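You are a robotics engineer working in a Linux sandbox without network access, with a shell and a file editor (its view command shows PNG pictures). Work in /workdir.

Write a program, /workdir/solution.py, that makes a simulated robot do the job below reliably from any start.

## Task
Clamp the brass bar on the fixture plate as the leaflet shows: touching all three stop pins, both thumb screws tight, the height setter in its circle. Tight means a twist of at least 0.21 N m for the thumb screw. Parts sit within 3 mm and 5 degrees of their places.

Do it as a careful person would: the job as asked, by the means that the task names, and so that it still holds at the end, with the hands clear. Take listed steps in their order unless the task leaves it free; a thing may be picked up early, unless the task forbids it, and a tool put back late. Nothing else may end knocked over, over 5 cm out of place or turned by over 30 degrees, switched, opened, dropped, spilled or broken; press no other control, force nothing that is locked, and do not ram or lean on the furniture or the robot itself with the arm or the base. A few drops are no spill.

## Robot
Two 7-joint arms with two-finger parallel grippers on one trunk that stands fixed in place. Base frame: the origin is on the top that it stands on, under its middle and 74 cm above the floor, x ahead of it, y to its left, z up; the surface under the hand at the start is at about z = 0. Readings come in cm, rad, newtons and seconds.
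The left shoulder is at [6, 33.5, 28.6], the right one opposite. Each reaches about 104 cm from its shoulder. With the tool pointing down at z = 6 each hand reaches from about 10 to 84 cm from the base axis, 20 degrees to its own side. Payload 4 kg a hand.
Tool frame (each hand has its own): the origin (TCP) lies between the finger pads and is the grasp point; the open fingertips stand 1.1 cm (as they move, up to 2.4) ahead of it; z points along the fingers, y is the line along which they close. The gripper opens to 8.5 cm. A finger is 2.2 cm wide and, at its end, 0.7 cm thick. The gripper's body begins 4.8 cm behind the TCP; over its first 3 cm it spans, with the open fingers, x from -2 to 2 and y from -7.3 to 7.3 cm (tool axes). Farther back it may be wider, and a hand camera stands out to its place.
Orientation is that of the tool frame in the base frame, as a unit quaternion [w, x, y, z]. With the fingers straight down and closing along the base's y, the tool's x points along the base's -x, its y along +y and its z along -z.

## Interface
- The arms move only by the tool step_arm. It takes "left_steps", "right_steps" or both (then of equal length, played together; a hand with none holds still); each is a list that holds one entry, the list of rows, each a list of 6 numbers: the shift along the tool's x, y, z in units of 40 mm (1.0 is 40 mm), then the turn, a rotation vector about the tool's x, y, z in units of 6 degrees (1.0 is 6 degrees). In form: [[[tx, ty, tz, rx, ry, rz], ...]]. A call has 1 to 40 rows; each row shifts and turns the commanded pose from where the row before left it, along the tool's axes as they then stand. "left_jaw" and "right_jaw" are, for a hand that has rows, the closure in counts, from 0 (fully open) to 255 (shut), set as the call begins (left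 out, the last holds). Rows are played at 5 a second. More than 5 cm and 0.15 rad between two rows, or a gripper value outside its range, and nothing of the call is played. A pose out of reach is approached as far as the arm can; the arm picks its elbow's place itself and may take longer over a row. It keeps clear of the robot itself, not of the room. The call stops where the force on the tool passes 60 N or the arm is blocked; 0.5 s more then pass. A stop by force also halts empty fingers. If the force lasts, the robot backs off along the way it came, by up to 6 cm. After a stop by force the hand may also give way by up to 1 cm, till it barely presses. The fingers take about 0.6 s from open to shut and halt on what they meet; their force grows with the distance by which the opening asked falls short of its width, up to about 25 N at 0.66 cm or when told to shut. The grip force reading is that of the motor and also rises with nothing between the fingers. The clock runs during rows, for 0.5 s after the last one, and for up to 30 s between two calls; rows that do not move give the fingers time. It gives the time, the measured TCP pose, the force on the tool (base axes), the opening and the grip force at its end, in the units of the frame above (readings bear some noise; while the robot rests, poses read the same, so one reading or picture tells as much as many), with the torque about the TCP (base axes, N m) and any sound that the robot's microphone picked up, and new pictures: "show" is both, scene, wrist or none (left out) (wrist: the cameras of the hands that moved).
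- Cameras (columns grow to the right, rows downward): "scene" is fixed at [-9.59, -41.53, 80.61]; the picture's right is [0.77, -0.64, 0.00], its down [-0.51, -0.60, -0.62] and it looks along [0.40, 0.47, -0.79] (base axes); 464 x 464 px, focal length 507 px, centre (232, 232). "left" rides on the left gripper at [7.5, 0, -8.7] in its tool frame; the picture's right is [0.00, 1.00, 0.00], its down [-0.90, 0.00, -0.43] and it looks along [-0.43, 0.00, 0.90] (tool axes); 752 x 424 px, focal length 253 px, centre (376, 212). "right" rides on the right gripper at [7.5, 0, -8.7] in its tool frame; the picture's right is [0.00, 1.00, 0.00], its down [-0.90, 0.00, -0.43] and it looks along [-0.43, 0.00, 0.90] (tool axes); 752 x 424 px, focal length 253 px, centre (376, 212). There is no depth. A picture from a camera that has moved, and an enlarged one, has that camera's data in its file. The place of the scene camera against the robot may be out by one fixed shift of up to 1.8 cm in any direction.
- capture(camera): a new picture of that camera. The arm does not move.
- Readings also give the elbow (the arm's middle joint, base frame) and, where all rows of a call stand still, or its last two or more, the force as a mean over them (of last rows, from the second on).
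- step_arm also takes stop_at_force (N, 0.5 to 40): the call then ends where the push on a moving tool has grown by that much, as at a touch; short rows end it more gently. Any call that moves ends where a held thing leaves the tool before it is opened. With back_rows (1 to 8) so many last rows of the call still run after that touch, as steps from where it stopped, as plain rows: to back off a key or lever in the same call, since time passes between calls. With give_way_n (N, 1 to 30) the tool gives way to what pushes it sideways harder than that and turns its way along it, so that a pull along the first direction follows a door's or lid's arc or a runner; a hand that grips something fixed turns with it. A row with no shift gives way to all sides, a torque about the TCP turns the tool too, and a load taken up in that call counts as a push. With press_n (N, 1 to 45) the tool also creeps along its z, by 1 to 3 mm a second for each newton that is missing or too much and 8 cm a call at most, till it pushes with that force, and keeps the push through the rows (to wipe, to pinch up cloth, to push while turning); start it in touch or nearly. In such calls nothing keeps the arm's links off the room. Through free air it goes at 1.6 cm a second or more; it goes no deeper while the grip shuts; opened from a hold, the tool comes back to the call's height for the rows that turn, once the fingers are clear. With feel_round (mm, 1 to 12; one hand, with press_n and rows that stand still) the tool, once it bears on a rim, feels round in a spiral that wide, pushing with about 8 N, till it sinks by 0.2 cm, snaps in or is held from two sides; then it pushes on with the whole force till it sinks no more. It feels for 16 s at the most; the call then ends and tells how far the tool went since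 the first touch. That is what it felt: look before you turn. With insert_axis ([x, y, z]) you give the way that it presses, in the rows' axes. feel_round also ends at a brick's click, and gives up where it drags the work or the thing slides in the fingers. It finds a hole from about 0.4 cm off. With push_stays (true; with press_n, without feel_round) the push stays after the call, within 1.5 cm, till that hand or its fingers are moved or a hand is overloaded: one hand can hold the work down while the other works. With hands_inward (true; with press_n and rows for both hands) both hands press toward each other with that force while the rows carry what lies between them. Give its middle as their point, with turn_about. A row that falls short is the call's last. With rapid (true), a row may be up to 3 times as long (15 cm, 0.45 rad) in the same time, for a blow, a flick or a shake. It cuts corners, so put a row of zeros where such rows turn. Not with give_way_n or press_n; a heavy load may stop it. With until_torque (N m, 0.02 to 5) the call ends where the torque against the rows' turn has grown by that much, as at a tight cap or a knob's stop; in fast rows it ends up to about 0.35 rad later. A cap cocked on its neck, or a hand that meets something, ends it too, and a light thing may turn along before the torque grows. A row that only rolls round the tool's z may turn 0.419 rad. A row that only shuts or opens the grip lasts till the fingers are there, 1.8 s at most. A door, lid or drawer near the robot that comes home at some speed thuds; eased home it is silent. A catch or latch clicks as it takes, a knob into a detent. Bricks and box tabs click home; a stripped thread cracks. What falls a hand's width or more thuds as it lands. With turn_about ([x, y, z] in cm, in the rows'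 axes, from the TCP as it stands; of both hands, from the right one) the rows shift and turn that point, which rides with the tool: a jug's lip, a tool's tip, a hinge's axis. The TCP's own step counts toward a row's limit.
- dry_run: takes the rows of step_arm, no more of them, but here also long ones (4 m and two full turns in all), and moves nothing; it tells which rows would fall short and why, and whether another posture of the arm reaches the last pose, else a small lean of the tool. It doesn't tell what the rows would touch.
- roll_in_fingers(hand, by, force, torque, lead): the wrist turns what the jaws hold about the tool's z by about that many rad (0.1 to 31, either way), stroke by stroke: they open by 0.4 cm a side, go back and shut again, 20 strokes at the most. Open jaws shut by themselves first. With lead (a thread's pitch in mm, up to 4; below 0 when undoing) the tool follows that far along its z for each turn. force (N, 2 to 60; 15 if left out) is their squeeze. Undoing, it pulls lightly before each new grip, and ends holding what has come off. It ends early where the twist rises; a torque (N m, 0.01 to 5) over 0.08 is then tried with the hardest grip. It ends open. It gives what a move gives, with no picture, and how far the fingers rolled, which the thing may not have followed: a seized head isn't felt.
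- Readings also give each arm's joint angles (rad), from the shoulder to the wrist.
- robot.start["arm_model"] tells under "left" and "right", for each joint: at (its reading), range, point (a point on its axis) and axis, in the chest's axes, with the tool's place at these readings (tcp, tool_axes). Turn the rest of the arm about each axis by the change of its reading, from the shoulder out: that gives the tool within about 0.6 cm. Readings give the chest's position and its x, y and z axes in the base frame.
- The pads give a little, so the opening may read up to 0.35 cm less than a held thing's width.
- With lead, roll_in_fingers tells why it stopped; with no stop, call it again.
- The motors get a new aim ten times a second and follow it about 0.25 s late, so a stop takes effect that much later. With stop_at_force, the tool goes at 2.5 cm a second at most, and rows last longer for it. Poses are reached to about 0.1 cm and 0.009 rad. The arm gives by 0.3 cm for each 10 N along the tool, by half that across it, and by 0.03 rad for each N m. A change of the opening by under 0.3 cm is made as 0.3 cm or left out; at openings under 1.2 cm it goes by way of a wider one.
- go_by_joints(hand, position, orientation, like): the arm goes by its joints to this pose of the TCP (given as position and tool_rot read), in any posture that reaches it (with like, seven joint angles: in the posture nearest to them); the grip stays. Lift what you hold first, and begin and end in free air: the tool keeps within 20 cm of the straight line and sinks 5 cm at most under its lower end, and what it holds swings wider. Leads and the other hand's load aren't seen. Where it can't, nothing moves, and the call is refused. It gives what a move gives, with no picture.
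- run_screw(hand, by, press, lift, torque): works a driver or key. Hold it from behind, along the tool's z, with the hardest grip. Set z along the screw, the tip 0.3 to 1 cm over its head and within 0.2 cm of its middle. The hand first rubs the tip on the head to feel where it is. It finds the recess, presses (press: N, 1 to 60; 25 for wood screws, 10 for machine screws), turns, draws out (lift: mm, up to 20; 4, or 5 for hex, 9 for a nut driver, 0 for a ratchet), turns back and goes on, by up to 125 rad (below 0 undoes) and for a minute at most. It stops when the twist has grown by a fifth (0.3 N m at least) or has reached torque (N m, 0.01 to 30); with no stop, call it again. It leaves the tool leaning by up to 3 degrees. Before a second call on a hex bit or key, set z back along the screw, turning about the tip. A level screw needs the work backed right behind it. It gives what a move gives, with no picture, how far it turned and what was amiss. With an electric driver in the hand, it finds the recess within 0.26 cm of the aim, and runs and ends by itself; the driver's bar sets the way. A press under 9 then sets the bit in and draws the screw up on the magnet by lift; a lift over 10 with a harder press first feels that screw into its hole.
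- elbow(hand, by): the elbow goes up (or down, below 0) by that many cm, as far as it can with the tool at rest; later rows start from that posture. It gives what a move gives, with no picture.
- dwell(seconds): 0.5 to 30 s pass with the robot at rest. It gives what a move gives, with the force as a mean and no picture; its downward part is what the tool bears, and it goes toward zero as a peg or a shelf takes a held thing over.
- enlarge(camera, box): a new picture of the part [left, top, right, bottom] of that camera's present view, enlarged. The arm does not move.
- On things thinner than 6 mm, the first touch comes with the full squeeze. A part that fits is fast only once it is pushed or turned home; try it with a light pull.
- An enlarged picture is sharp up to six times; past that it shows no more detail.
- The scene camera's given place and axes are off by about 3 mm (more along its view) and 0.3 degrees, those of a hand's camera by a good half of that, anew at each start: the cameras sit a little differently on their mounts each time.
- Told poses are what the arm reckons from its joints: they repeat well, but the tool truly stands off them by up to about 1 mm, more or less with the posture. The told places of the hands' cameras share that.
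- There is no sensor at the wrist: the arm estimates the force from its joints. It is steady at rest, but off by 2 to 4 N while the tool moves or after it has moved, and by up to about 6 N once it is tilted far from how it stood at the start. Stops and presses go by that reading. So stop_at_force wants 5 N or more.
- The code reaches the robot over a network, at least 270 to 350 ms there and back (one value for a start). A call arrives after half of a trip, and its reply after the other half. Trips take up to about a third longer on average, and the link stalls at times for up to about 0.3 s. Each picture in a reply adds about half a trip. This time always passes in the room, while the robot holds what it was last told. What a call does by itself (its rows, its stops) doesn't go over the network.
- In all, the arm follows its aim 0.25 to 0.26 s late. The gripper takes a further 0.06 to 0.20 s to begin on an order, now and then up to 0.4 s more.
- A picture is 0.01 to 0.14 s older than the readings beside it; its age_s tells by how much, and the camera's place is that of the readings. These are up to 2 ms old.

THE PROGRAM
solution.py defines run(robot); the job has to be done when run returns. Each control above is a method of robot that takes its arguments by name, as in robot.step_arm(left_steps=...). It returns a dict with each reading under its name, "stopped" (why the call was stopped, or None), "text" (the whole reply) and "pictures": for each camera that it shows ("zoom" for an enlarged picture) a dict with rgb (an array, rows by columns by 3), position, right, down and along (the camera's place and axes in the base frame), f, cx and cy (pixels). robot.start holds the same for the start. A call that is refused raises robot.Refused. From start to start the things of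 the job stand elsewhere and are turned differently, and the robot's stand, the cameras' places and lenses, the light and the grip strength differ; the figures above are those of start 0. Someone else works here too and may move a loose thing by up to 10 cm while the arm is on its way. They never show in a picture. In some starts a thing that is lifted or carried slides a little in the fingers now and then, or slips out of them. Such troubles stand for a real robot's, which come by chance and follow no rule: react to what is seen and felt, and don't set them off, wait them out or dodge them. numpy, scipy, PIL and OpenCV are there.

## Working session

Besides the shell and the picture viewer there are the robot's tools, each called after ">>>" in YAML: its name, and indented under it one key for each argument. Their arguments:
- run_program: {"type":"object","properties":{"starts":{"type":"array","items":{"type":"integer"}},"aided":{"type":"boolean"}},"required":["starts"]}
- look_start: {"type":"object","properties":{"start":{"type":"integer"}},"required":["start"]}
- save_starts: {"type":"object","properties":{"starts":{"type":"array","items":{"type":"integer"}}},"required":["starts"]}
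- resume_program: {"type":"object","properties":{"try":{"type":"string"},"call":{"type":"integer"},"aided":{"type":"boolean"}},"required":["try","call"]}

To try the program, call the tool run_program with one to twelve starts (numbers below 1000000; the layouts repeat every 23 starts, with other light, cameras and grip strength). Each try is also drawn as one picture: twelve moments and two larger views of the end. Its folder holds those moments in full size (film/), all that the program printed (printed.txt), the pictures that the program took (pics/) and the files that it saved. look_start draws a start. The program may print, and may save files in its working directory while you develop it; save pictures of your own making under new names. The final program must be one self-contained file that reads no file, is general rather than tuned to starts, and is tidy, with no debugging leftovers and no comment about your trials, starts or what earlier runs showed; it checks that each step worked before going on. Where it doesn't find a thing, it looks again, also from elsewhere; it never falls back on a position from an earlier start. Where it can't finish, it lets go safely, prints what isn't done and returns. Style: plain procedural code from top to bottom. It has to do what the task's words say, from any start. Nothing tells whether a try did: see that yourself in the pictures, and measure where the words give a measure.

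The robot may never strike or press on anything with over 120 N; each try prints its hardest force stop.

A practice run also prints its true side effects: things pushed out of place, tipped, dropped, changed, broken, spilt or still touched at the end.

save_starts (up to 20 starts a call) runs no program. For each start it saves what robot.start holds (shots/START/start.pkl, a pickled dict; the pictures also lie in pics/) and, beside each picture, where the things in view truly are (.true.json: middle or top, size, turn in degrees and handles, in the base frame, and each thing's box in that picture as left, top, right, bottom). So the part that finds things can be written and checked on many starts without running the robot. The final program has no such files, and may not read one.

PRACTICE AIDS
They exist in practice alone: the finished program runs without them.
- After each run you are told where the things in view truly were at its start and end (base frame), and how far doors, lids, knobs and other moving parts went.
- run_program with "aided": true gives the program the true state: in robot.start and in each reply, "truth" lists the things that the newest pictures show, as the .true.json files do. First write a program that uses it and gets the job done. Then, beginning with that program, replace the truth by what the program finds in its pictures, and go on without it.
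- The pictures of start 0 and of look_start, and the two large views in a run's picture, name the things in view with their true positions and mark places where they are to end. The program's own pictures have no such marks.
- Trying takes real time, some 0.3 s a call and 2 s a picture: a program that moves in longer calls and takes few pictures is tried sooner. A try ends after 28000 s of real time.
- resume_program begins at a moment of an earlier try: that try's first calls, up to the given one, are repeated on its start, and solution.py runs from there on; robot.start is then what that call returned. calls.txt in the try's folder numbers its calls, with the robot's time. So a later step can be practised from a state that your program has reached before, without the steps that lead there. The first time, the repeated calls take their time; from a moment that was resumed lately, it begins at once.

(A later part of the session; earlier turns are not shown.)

>>> run_program:
  starts: [48,49,50,51,53,54,55,56,57,58,59,61]
  aided: true

```text
start 48: the program ran to its end; ended at 1223 s after 423 calls; force stops 0; side effects: none; picture: runs/027_start48/film.png
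truly, at the start (base frame, cm): rest button middle [43.4, -0.7, 1.1], turned 74.0 degrees; stop pin middle [45.7, 20.0, 1.8], turned -165.0 degrees; rest button middle [40.7, 2.9, 1.1], turned -16.0 degrees; rest button middle [44.9, 23.3, 1.1], turned 23.0 degrees; stop pin middle [26.3, -15.1, 1.8], turned 33.0 degrees; brass bar middle [26.1, -45.7, 0.6], turned 14.0 degrees; heel post middle [41.8, 9.2, 2.1], turned -100.0 degrees; clamp strap middle [26.3, -34.2, 0.6], turned 42.0 degrees; heel post middle [37.1, 38.3, 2.1], turned 148.0 degrees; clamp strap middle [14.7, -9.9, 0.6], turned 136.0 degrees; height setter middle [55.9, -15.4, 1.0], turned 175.0 degrees; thumb screw middle [32.6, -21.8, 1.6], turned 146.0 degrees; thumb screw middle [38.2, -40.1, 1.6], turned 132.0 degrees; clamping leaflet middle [58.5, 10.0, 13.3], turned -90.0 degrees
truly, at the end (base frame, cm): stop pin middle [34.1, -4.0, 2.3], turned 150.0 degrees; stop pin middle [34.2, 2.0, 2.3], turned -68.0 degrees; stop pin middle [29.5, 4.7, 2.3], turned 110.0 degrees; brass bar middle [31.1, -0.9, 3.6], turned -90.0 degrees; clamp strap middle [31.0, 6.8, 4.8], turned 91.0 degrees; heel post middle [31.0, -12.0, 2.9], turned 12.0 degrees; clamp strap middle [31.0, -8.9, 4.8], turned -90.0 degrees; height setter middle [31.0, -1.0, 5.2], turned -36.0 degrees; thumb screw middle [31.0, 6.6, 4.5], turned 50.0 degrees; thumb screw middle [31.0, -8.6, 4.5], turned 42.0 degrees; speed knob middle [39.5, 58.5, 0.9], turned -90.0 degrees; cover middle [29.0, 61.5, 0.8], turned -90.0 degrees; fan middle [39.5, 67.0, 1.4], turned -90.0 degrees
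Done.

start 49: the program ran to its end; ended at 1352 s after 460 calls; force stops 0; side effects: none; picture: runs/027_start49/film.png
truly, at the start (base frame, cm): rest button middle [42.8, 16.4, 1.1], turned -124.0 degrees; stop pin middle [20.3, 10.8, 1.8], turned 101.0 degrees; rest button middle [20.1, 41.6, 1.1], turned -176.0 degrees; stop pin middle [42.9, 46.7, 1.8], turned -136.0 degrees; stop pin middle [37.5, 25.4, 1.8], turned 146.0 degrees; brass bar middle [13.4, 9.3, 0.6], turned -78.0 degrees; heel post middle [21.5, 24.4, 2.1], turned 85.0 degrees; clamp strap middle [54.9, -16.1, 0.6], turned 0.0 degrees; heel post middle [42.4, 40.6, 2.1], turned -59.0 degrees; clamp strap middle [42.0, -12.2, 0.6], turned 174.0 degrees; height setter middle [16.2, -7.6, 1.0], turned -179.0 degrees; thumb screw middle [31.2, -12.8, 1.6], turned -64.0 degrees; thumb screw middle [14.7, -16.7, 1.6], turned -40.0 degrees; clamping leaflet middle [59.2, 11.7, 13.3], turned -90.0 degrees; speed knob middle [39.5, 68.5, 0.9], turned -90.0 degrees; cover middle [29.0, 71.5, 0.8], turned -90.0 degrees
truly, at the end (base frame, cm): stop pin middle [34.2, 12.0, 2.3], turned 88.0 degrees; rest button middle [29.7, 12.2, 1.9], turned -132.0 degrees; stop pin middle [34.1, 6.0, 2.3], turned -120.0 degrees; rest button middle [31.0, 5.5, 1.9], turned 136.0 degrees; stop pin middle [29.5, 14.7, 2.3], turned 45.0 degrees; brass bar middle [31.1, 9.1, 3.6], turned -90.0 degrees; heel post middle [31.0, 20.0, 2.9], turned 70.0 degrees; clamp strap middle [31.0, 16.9, 4.8], turned 90.0 degrees; heel post middle [31.0, -2.0, 2.9], turned -88.0 degrees; clamp strap middle [31.1, 1.0, 4.8], turned -91.0 degrees; height setter middle [31.0, 8.9, 5.2], turned -120.0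 degrees; thumb screw middle [31.0, 1.4, 4.5], turned 55.0 degrees; thumb screw middle [31.0, 16.6, 4.5], turned 39.0 degrees; speed knob middle [39.5, 68.5, 0.9], turned -90.0 degrees; cover middle [29.0, 71.5, 0.8], turned -90.0 degrees; fan middle [39.5, 77.0, 1.4], turned -90.0 degrees
Done.

start 50: the program ran to its end; ended at 1220 s after 436 calls; force stops 0; side effects: none; picture: runs/027_start50/film.png
truly, at the start (base frame, cm): rest button middle [19.3, 9.5, 1.1], turned -41.0 degrees; stop pin middle [21.6, 27.9, 1.8], turned -57.0 degrees; rest button middle [46.4, 18.3, 1.1], turned 72.0 degrees; stop pin middle [22.0, 40.0, 1.8], turned 97.0 degrees; rest button middle [47.0, 24.0, 1.1], turned -78.0 degrees; stop pin middle [26.4, 15.6, 1.8], turned 169.0 degrees; brass bar middle [16.7, -27.0, 0.6], turned 91.0 degrees; heel post middle [33.1, 18.8, 3.1], turned -61.0 degrees; clamp strap middle [44.3, 5.9, 0.6], turned 72.0 degrees; heel post middle [21.5, 23.7, 2.1], turned 21.0 degrees; clamp strap middle [40.4, -44.1, 0.6], turned 117.0 degrees; height setter middle [41.3, -24.8, 1.0], turned 116.0 degrees; thumb screw middle [23.0, -41.7, 1.6], turned -73.0 degrees; thumb screw middle [40.4, -13.0, 1.1], turned 13.0 degrees; clamping leaflet middle [59.6, -4.6, 13.3], turned -91.0 degrees
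truly, at the end (base frame, cm): rest button middle [31.0, -4.5, 1.9], turned -41.0 degrees; stop pin middle [34.1, 2.0, 2.3], turned -147.0 degrees; stop pin middle [29.5, 4.6, 2.3], turned 50.0 degrees; stop pin middle [34.2, -4.0, 2.3], turned -177.0 degrees; brass bar middle [31.1, -0.9, 3.6], turned 90.0 degrees; heel post middle [31.0, 10.0, 2.9], turned -60.0 degrees; clamp strap middle [31.0, -9.0, 4.8], turned -90.0 degrees; heel post middle [31.0, -12.0, 2.9], turned -54.0 degrees; clamp strap middle [31.1, 6.9, 4.8], turned 90.0 degrees; height setter middle [31.0, -0.9, 5.2], turned -169.0 degrees; thumb screw middle [31.0, -8.6, 4.5], turned 37.0 degrees; thumb screw middle [31.0, 6.6, 4.5], turned -131.0 degrees; speed knob middle [39.5, 58.5, 0.9], turned -90.0 degrees; cover middle [29.0, 61.5, 0.8], turned -90.0 degrees; fan middle [39.5, 67.0, 1.4], turned -90.0 degrees
Done.

start 51: the program ran to its end; ended at 1303 s after 476 calls; force stops 0; side effects: none; picture: runs/027_start51/film.png
truly, at the start (base frame, cm): rest button middle [26.7, 43.2, 1.1], turned -134.0 degrees; stop pin middle [25.0, 47.1, 1.8], turned -137.0 degrees; stop pin middle [40.3, 44.5, 0.6], turned 0.0 degrees; rest button middle [44.8, 34.6, 1.1], turned 24.0 degrees; stop pin middle [45.3, 27.8, 1.8], turned 50.0 degrees; brass bar middle [42.4, -35.8, 0.6], turned -164.0 degrees; heel post middle [43.8, 19.3, 2.1], turned 67.0 degrees; clamp strap middle [51.6, -21.6, 0.6], turned 162.0 degrees; heel post middle [43.7, 15.3, 2.1], turned 58.0 degrees; clamp strap middle [31.8, -12.6, 0.6], turned -91.0 degrees; height setter middle [25.8, -24.5, 1.0], turned -40.0 degrees; thumb screw middle [16.1, -26.9, 1.6], turned 79.0 degrees; thumb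 screw middle [42.7, 9.3, 1.6], turned -39.0 degrees; clamping leaflet middle [59.0, 11.8, 13.3], turned -88.0 degrees
truly, at the end (base frame, cm): rest button middle [31.0, 5.5, 1.9], turned -90.0 degrees; stop pin middle [34.1, 6.0, 2.3], turned -124.0 degrees; rest button middle [29.7, 12.2, 1.9], turned -127.0 degrees; stop pin middle [29.5, 14.6, 2.3], turned 124.0 degrees; rest button middle [32.3, 12.2, 1.9], turned 23.0 degrees; stop pin middle [34.2, 12.0, 2.3], turned 96.0 degrees; brass bar middle [31.1, 9.1, 3.6], turned -90.0 degrees; heel post middle [31.0, -2.0, 2.9], turned 98.0 degrees; clamp strap middle [31.0, 16.9, 4.8], turned 90.0 degrees; heel post middle [31.0, 20.0, 2.9], turned 58.0 degrees; clamp strap middle [31.0, 1.1, 4.8], turned -90.0 degrees; height setter middle [31.1, 9.1, 5.2], turned 36.0 degrees; thumb screw middle [31.0, 1.4, 4.5], turned -125.0 degrees; thumb screw middle [31.0, 16.6, 4.5], turned 19.0 degrees; speed knob middle [39.5, 68.5, 0.9], turned -90.0 degrees; cover middle [29.0, 71.5, 0.8], turned -90.0 degrees
Done.

start 53: the program ran to its end; ended at 1289 s after 479 calls; force stops 0; side effects: none; picture: runs/027_start53/film.png
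truly, at the start (base frame, cm): rest button middle [45.7, 16.4, 1.1], turned 110.0 degrees; stop pin middle [5.1, 9.4, 1.8], turned 60.0 degrees; rest button middle [14.7, 9.8, 1.1], turned 143.0 degrees; stop pin middle [21.8, 8.5, 0.6], turned -66.0 degrees; rest button middle [20.4, -0.6, 1.1], turned -111.0 degrees; stop pin middle [50.1, 25.9, 1.8], turned 167.0 degrees; brass bar middle [30.1, -52.8, 0.6], turned -3.0 degrees; heel post middle [33.6, 4.5, 2.1], turned 36.0 degrees; clamp strap middle [27.4, -29.2, 0.6], turned -17.0 degrees; heel post middle [12.3, 19.3, 2.1], turned 116.0 degrees; clamp strap middle [44.8, -31.5, 0.6], turned 59.0 degrees; height setter middle [14.3, -36.3, 1.0], turned -40.0 degrees; thumb screw middle [47.8, -44.6, 1.6], turned -37.0 degrees; thumb screw middle [37.6, -35.8, 1.6], turned -95.0 degrees; clamping leaflet middle [61.5, -10.2, 13.3], turned -86.0 degrees
truly, at the end (base frame, cm): stop pin middle [34.2, -14.0, 2.3], turned 45.0 degrees; rest button middle [29.7, -7.8, 1.9], turned 128.0 degrees; stop pin middle [29.5, -5.4, 2.3], turned 123.0 degrees; rest button middle [32.3, -7.8, 1.9], turned -142.0 degrees; stop pin middle [34.1, -8.0, 2.3], turned 167.0 degrees; brass bar middle [31.1, -10.9, 3.6], turned -90.0 degrees; heel post middle [31.0, -22.0, 2.9], turned 35.0 degrees; clamp strap middle [30.9, -3.2, 4.8], turned 89.0 degrees; heel post middle [31.0, 0.0, 2.9], turned 87.0 degrees; clamp strap middle [31.0, -18.8, 4.8], turned -90.0 degrees; height setter middle [31.0, -11.0, 5.2], turned -115.0 degrees; thumb screw middle [31.0, -3.4, 4.5], turned 55.0 degrees; thumb screw middle [31.0, -18.6, 4.5], turned 25.0 degrees; cover middle [29.0, 51.5, 0.8], turned -90.0 degrees; speed knob middle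 [39.5, 48.5, 0.9], turned -90.0 degrees; fan middle [39.5, 57.0, 1.4], turned -90.0 degrees
Done.

start 54: the program ran to its end; ended at 1362 s after 495 calls; force stops 0; side effects: none; picture: runs/027_start54/film.png
truly, at the start (base frame, cm): stop pin middle [10.1, 9.8, 1.8], turned -126.0 degrees; rest button middle [13.7, -2.0, 1.1], turned -177.0 degrees; stop pin middle [47.1, 15.1, 1.8], turned 150.0 degrees; rest button middle [19.0, -12.1, 1.1], turned 119.0 degrees; brass bar middle [22.7, -46.3, 0.6], turned -79.0 degrees; heel post middle [49.2, 0.9, 2.1], turned 155.0 degrees; clamp strap middle [48.3, -49.9, 0.6], turned -82.0 degrees; heel post middle [49.2, 10.7, 2.1], turned -30.0 degrees; clamp strap middle [42.3, -24.6, 0.6], turned -122.0 degrees; height setter middle [12.3, -10.1, 1.0], turned 112.0 degrees; thumb screw middle [17.1, -33.1, 1.6], turned -73.0 degrees; thumb screw middle [32.4, -32.4, 1.6], turned 13.0 degrees; clamping leaflet middle [62.2, -16.3, 13.3], turned -91.0 degrees
truly, at the end (base frame, cm): rest button middle [29.7, -7.8, 1.9], turned -15.0 degrees; stop pin middle [29.5, -5.4, 2.3], turned 128.0 degrees; rest button middle [32.3, -7.8, 1.9], turned -176.0 degrees; stop pin middle [34.2, -8.0, 2.3], turned -135.0 degrees; rest button middle [31.0, -14.5, 1.9], turned -42.0 degrees; stop pin middle [34.1, -14.0, 2.3], turned -96.0 degrees; brass bar middle [31.1, -10.9, 3.6], turned -90.0 degrees; clamp strap middle [30.9, -18.9, 4.8], turned -89.0 degrees; heel post middle [31.0, -22.0, 2.9], turned -45.0 degrees; clamp strap middle [31.0, -3.2, 4.8], turned 90.0 degrees; height setter middle [31.0, -11.0, 5.2], turned 172.0 degrees; thumb screw middle [31.0, -3.4, 4.5], turned -21.0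 degrees; thumb screw middle [31.0, -18.6, 4.5], turned -128.0 degrees; cover middle [29.0, 51.5, 0.8], turned -90.0 degrees; speed knob middle [39.5, 48.5, 0.9], turned -90.0 degrees; fan middle [39.5, 57.0, 1.4], turned -90.0 degrees
Done.

start 55: the program ran to its end; ended at 1352 s after 554 calls; force stops 0; side effects: none; picture: runs/027_start55/film.png
truly, at the start (base frame, cm): rest button middle [27.5, 5.3, 1.1], turned -118.0 degrees; stop pin middle [41.6, 15.3, 1.8], turned 89.0 degrees; rest button middle [37.5, -9.9, 1.1], turned -62.0 degrees; stop pin middle [34.0, 1.9, 1.8], turned -130.0 degrees; rest button middle [31.4, -18.8, 1.1], turned 168.0 degrees; stop pin middle [9.2, -19.2, 1.8], turned 48.0 degrees; brass bar middle [17.7, -30.8, 0.6], turned -172.0 degrees; heel post middle [24.2, -14.0, 2.9], turned 40.0 degrees; clamp strap middle [-4.4, -42.6, 0.6], turned -86.0 degrees; heel post middle [23.0, 24.8, 2.1], turned -123.0 degrees; clamp strap middle [34.9, -24.4, 0.6], turned -19.0 degrees; height setter middle [33.5, -50.6, 1.0], turned 30.0 degrees; thumb screw middle [8.6, -13.6, 1.6], turned 5.0 degrees; clamping leaflet middle [52.0, -9.5, 13.3], turned -93.0 degrees
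truly, at the end (base frame, cm): stop pin middle [24.2, -14.0, 2.3], turned 103.0 degrees; stop pin middle [24.2, -8.0, 2.3], turned -176.0 degrees; stop pin middle [19.5, -5.3, 2.3], turned -79.0 degrees; brass bar middle [21.1, -10.9, 3.6], turned 90.0 degrees; heel post middle [21.0, 0.0, 2.9], turned -57.0 degrees; clamp strap middle [21.0, -3.2, 4.8], turned 90.0 degrees; heel post middle [21.0, -22.0, 2.9], turned 127.0 degrees; clamp strap middle [21.0, -18.9, 4.8], turned -91.0 degrees; height setter middle [33.5, -50.6, 1.0], turned 30.0 degrees; thumb screw middle [32.4, -5.5, 3.1], turned -175.0 degrees; thumb screw middle [21.0, -18.6, 5.0], turned 96.0 degrees; speed knob middle [29.5, 48.5, 0.9], turned -90.0 degrees; fan middle [29.5, 57.0, 1.4], turned -90.0 degrees; cover middle [19.0, 51.5, 0.8], turned -90.0 degrees; controller leaflet middle [48.4, 75.0, 13.3], turned -90.0 degrees
Not done: 1 x screw not fitted; 1 x setter not fitted; the thumb screws are not tightened.

start 56: the program ran to its end; ended at 1882 s after 654 calls; force stops 0; side effects: none; picture: runs/027_start56/film.png
truly, at the start (base frame, cm): rest button middle [12.5, 15.3, 1.1], turned 157.0 degrees; stop pin middle [39.8, 13.2, 0.6], turned -103.0 degrees; rest button middle [26.7, 43.2, 1.1], turned 30.0 degrees; stop pin middle [40.8, 21.8, 1.8], turned -28.0 degrees; rest button middle [20.3, 2.4, 1.1], turned -159.0 degrees; stop pin middle [44.7, 17.0, 0.6], turned 115.0 degrees; brass bar middle [19.6, -23.0, 0.6], turned -151.0 degrees; heel post middle [32.6, 50.6, 2.1], turned -82.0 degrees; clamp strap middle [17.3, -4.8, 0.6], turned -32.0 degrees; heel post middle [20.4, 18.6, 2.1], turned -2.0 degrees; clamp strap middle [34.1,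 -32.5, 0.6], turned -156.0 degrees; height setter middle [29.8, -16.7, 1.0], turned 126.0 degrees; thumb screw middle [39.8, -3.4, 1.6], turned -124.0 degrees; thumb screw middle [44.6, -16.5, 1.6], turned -104.0 degrees; clamping leaflet middle [56.7, 11.7, 13.3], turned -91.0 degrees; speed knob middle [39.5, 68.5, 0.9], turned -90.0 degrees
truly, at the end (base frame, cm): rest button middle [29.7, 12.2, 1.9], turned 82.0 degrees; stop pin middle [29.5, 14.6, 2.3], turned 142.0 degrees; rest button middle [31.0, 5.5, 1.9], turned 75.0 degrees; stop pin middle [34.2, 12.0, 2.3], turned 0.0 degrees; rest button middle [32.3, 12.2, 1.9], turned -159.0 degrees; stop pin middle [34.2, 6.0, 2.3], turned 67.0 degrees; brass bar middle [31.1, 9.0, 3.6], turned -90.0 degrees; heel post middle [31.0, -2.0, 2.9], turned -127.0 degrees; clamp strap middle [30.9, 1.1, 4.8], turned -89.0 degrees; heel post middle [31.0, 20.0, 2.9], turned -3.0 degrees; clamp strap middle [31.1, 16.9, 4.8], turned 92.0 degrees; height setter middle [31.0, 9.2, 5.2], turned 95.0 degrees; thumb screw middle [31.0, 16.6, 4.5], turned -129.0 degrees; thumb screw middle [31.0, 1.4, 4.5], turned 25.0 degrees; speed knob middle [39.5, 68.5, 0.9], turned -90.0 degrees; cover middle [29.0, 71.5, 0.8], turned -90.0 degrees
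Done.

start 57: the program ran to its end; ended at 1268 s after 450 calls; force stops 0; side effects: none; picture: runs/027_start57/film.png
truly, at the start (base frame, cm): rest button middle [38.8, 7.1, 1.1], turned -26.0 degrees; stop pin middle [43.1, 14.1, 1.8], turned 75.0 degrees; rest button middle [3.4, 19.8, 1.1], turned 127.0 degrees; stop pin middle [39.7, 28.0, 1.8], turned 179.0 degrees; rest button middle [14.6, 14.0, 1.1], turned -124.0 degrees; stop pin middle [15.0, 5.9, 1.8], turned -86.0 degrees; brass bar middle [12.6, -22.4, 0.6], turned -97.0 degrees; heel post middle [25.0, 14.8, 2.1], turned 158.0 degrees; clamp strap middle [41.6, -45.0, 0.6], turned -122.0 degrees; heel post middle [10.2, -2.8, 2.1], turned -26.0 degrees; clamp strap middle [41.6, -2.3, 0.6], turned -78.0 degrees; height setter middle [38.1, -25.8, 1.0], turned -92.0 degrees; thumb screw middle [15.6, -36.2, 1.6], turned -159.0 degrees; thumb screw middle [21.5, -27.5, 1.6], turned -102.0 degrees; clamping leaflet middle [56.8, -8.7, 13.3], turned -88.0 degrees
truly, at the end (base frame, cm): rest button middle [26.0, -4.5, 1.9], turned -2.0 degrees; stop pin middle [29.1, -4.0, 2.3], turned 59.0 degrees; rest button middle [24.7, 2.2, 1.9], turned 156.0 degrees; stop pin middle [24.5, 4.7, 2.3], turned 90.0 degrees; rest button middle [27.3, 2.2, 1.9], turned -139.0 degrees; stop pin middle [29.1, 2.0, 2.3], turned -56.0 degrees; brass bar middle [26.1, -0.9, 3.6], turned -90.0 degrees; heel post middle [26.0, -12.0, 2.9], turned 98.0 degrees; clamp strap middle [26.1, 6.9, 4.8], turned 90.0 degrees; heel post middle [26.0, 10.0, 2.9], turned 34.0 degrees; clamp strap middle [26.0, -8.9, 4.8], turned -90.0 degrees; height setter middle [25.9, -0.9, 5.2], turned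 -62.0 degrees; thumb screw middle [26.0, -8.6, 4.5], turned 2.0 degrees; thumb screw middle [26.0, 6.6, 4.5], turned 6.0 degrees
Done.

start 58: the program ran to its end; ended at 1303 s after 448 calls; force stops 0; side effects: none; picture: runs/027_start58/film.png
truly, at the start (base frame, cm): rest button middle [15.4, 24.1, 1.1], turned 26.0 degrees; stop pin middle [17.9, 39.4, 1.8], turned 19.0 degrees; rest button middle [27.8, 44.5, 1.1], turned 82.0 degrees; stop pin middle [39.4, 24.9, 1.8], turned 130.0 degrees; rest button middle [19.4, 14.5, 2.3], turned -52.0 degrees; stop pin middle [38.2, 49.1, 1.8], turned 105.0 degrees; brass bar middle [22.2, -8.2, 0.6], turned -10.0 degrees; heel post middle [17.4, 29.9, 2.1], turned -84.0 degrees; clamp strap middle [44.7, 4.0, 0.6], turned -7.0 degrees; heel post middle [30.5, 24.0, 2.1], turned 72.0 degrees; clamp strap middle [19.8, 13.4, 0.6], turned 111.0 degrees; height setter middle [40.9, -9.8, 1.0], turned -121.0 degrees; thumb screw middle [12.7, -14.6, 1.6], turned 71.0 degrees; thumb screw middle [38.7, -35.8, 1.6], turned -60.0 degrees; clamping leaflet middle [62.0, 17.6, 13.3], turned -92.0 degrees; speed knob middle [39.5, 68.5, 0.9], turned -90.0 degrees
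truly, at the end (base frame, cm): rest button middle [31.0, 5.5, 1.9], turned -18.0 degrees; stop pin middle [29.5, 14.7, 2.3], turned -23.0 degrees; rest button middle [29.7, 12.2, 1.9], turned -23.0 degrees; stop pin middle [34.1, 6.0, 2.3], turned 145.0 degrees; rest button middle [32.3, 12.2, 1.9], turned -51.0 degrees; stop pin middle [34.2, 12.0, 2.3], turned 104.0 degrees; brass bar middle [31.1, 9.1, 3.6], turned -90.0 degrees; heel post middle [31.0, -2.0, 2.9], turned -100.0 degrees; clamp strap middle [31.0, 16.9, 4.8], turned 90.0 degrees; heel post middle [31.0, 20.0, 2.9], turned 73.0 degrees; clamp strap middle [31.0, 1.0, 4.8], turned -89.0 degrees; height setter middle [31.0, 9.0, 5.2], turned -46.0 degrees; thumb screw middle [31.0, 16.6, 4.5], turned 16.0 degrees; thumb screw middle [31.0, 1.4, 4.5], turned 51.0 degrees; speed knob middle [39.5, 68.5, 0.9], turned -90.0 degrees; cover middle [29.0, 71.5, 0.8], turned -90.0 degrees
Done.

start 59: the program ran to its end; ended at 1933 s after 747 calls; force stops 0; side effects: none; picture: runs/027_start59/film.png
truly, at the start (base frame, cm): rest button middle [40.6, -0.6, 1.1], turned -40.0 degrees; stop pin middle [17.2, 6.5, 1.8], turned -94.0 degrees; rest button middle [29.7, 30.9, 1.1], turned 136.0 degrees; stop pin middle [43.8, 3.8, 1.8], turned 66.0 degrees; rest button middle [16.6, 11.8, 1.1], turned 106.0 degrees; stop pin middle [44.7, 20.9, 1.8], turned 15.0 degrees; brass bar middle [47.8, -39.5, 0.6], turned 21.0 degrees; heel post middle [35.1, 9.2, 0.9], turned 30.0 degrees; clamp strap middle [11.8, -10.3, 0.6], turned 68.0 degrees; heel post middle [39.6, -9.7, 2.1], turned -81.0 degrees; clamp strap middle [22.8, -48.2, 0.6], turned -164.0 degrees; height setter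 middle [38.2, -28.3, 1.0], turned 40.0 degrees; thumb screw middle [22.5, -25.2, 1.6], turned 125.0 degrees; thumb screw middle [5.6, -21.1, 1.6], turned 138.0 degrees; clamping leaflet middle [57.7, -6.9, 13.3], turned -89.0 degrees
truly, at the end (base frame, cm): stop pin middle [29.2, -3.0, 2.3], turned -90.0 degrees; stop pin middle [29.2, -9.0, 2.3], turned 113.0 degrees; stop pin middle [24.5, -0.3, 2.3], turned 90.0 degrees; brass bar middle [26.1, -5.9, 3.6], turned 90.0 degrees; heel post middle [26.0, -17.0, 2.9], turned 33.0 degrees; clamp strap middle [26.1, 1.9, 4.8], turned 91.0 degrees; heel post middle [26.0, 5.0, 2.9], turned -32.0 degrees; clamp strap middle [26.0, -13.9, 4.8], turned -90.0 degrees; height setter middle [26.1, -6.1, 5.2], turned 108.0 degrees; thumb screw middle [26.0, -13.6, 4.5], turned 25.0 degrees; thumb screw middle [26.0, 1.6, 4.5], turned -116.0 degrees; speed knob middle [34.5, 53.5, 0.9], turned -90.0 degrees; cover middle [24.0, 56.5, 0.8], turned -90.0 degrees; fan middle [34.5, 62.0, 1.4], turned -90.0 degrees
Not done: 1 x setter not fitted.

start 61: the program ran to its end; ended at 1192 s after 425 calls; force stops 0; side effects: none; picture: runs/027_start61/film.png
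truly, at the start (base frame, cm): rest button middle [45.1, 4.3, 1.1], turned -67.0 degrees; rest button middle [13.3, 6.7, 1.1], turned 142.0 degrees; stop pin middle [38.7, -0.9, 1.8], turned -57.0 degrees; rest button middle [47.3, -21.9, 1.1], turned -136.0 degrees; stop pin middle [48.6, -8.7, 1.8], turned 40.0 degrees; brass bar middle [27.6, -35.5, 0.6], turned 87.0 degrees; heel post middle [60.2, 6.7, 2.1], turned -153.0 degrees; clamp strap middle [12.9, -22.6, 0.6], turned 56.0 degrees; heel post middle [42.8, 29.1, 2.1], turned -164.0 degrees; clamp strap middle [13.2, -40.1, 0.6], turned -97.0 degrees; height setter middle [39.1, -28.0, 1.0], turned 21.0 degrees; thumb screw middle [38.7, -34.6, 1.6], turned -30.0 degrees; thumb screw middle [37.3, -54.3, 1.6], turned 18.0 degrees; clamping leaflet middle [61.4, -18.0, 13.3], turned -90.0 degrees
truly, at the end (base frame, cm): stop pin middle [29.5, -5.3, 2.3], turned 23.0 degrees; rest button middle [31.0, -14.5, 1.9], turned 66.0 degrees; stop pin middle [34.2, -14.0, 2.3], turned -44.0 degrees; stop pin middle [34.2, -8.0, 2.3], turned 135.0 degrees; brass bar middle [31.1, -10.9, 3.6], turned 90.0 degrees; heel post middle [31.0, -22.0, 2.9], turned 116.0 degrees; clamp strap middle [31.0, -18.9, 4.8], turned -90.0 degrees; clamp strap middle [31.0, -3.1, 4.8], turned 90.0 degrees; height setter middle [31.0, -11.1, 5.2], turned 65.0 degrees; thumb screw middle [31.0, -18.6, 4.5], turned 6.0 degrees; thumb screw middle [31.0, -3.4, 4.5], turned 30.0 degrees; cover middle [29.0, 51.5, 0.8], turned -90.0 degrees; speed knob middle [39.5, 48.5, 0.9], turned -90.0 degrees; fan middle [39.5, 57.0, 1.4], turned -90.0 degrees
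Done.
```

```bash
cd /workdir; ls; ls runs | tail -20; wc src/*.py; cat build.sh
```

```text
__pycache__
build.sh
exp1.py
exp_lib.py
pics
runs
shots
solution.py
src
start0
tools
view
025_start42
025_start43
025_start44
025_start45
025_start47
025_start52
025_start69
026_start43
027_start48
027_start49
027_start50
027_start51
027_start53
027_start54
027_start55
027_start56
027_start57
027_start58
027_start59
027_start61
   70   597  3618 src/00_head.py
  245  1463 10227 src/10_geom.py
  133   787  6189 src/20_motion.py
  120   584  5032 src/30_see.py
  162  1168  8461 src/40_fit.py
  108   815  5919 src/50_survey.py
  319  2166 16326 src/55_parts.py
  260  1804 13306 src/60_plan.py
  454  2664 21845 src/70_handle.py
   70   392  3060 src/80_clamp.py
   35   171  1590 src/90_run.py
 1976 12611 95573 total
#!/bin/bash
# build.sh final | build.sh dev [extra.py]
cd /workdir
if [ "$1" = final ]; then cat src/*.py | grep -v '^ *note(' > solution.py; else cat src/*.py tools/dev.py $2 > solution.py; fi
python3 -m py_compile solution.py && wc -l solution.py
```

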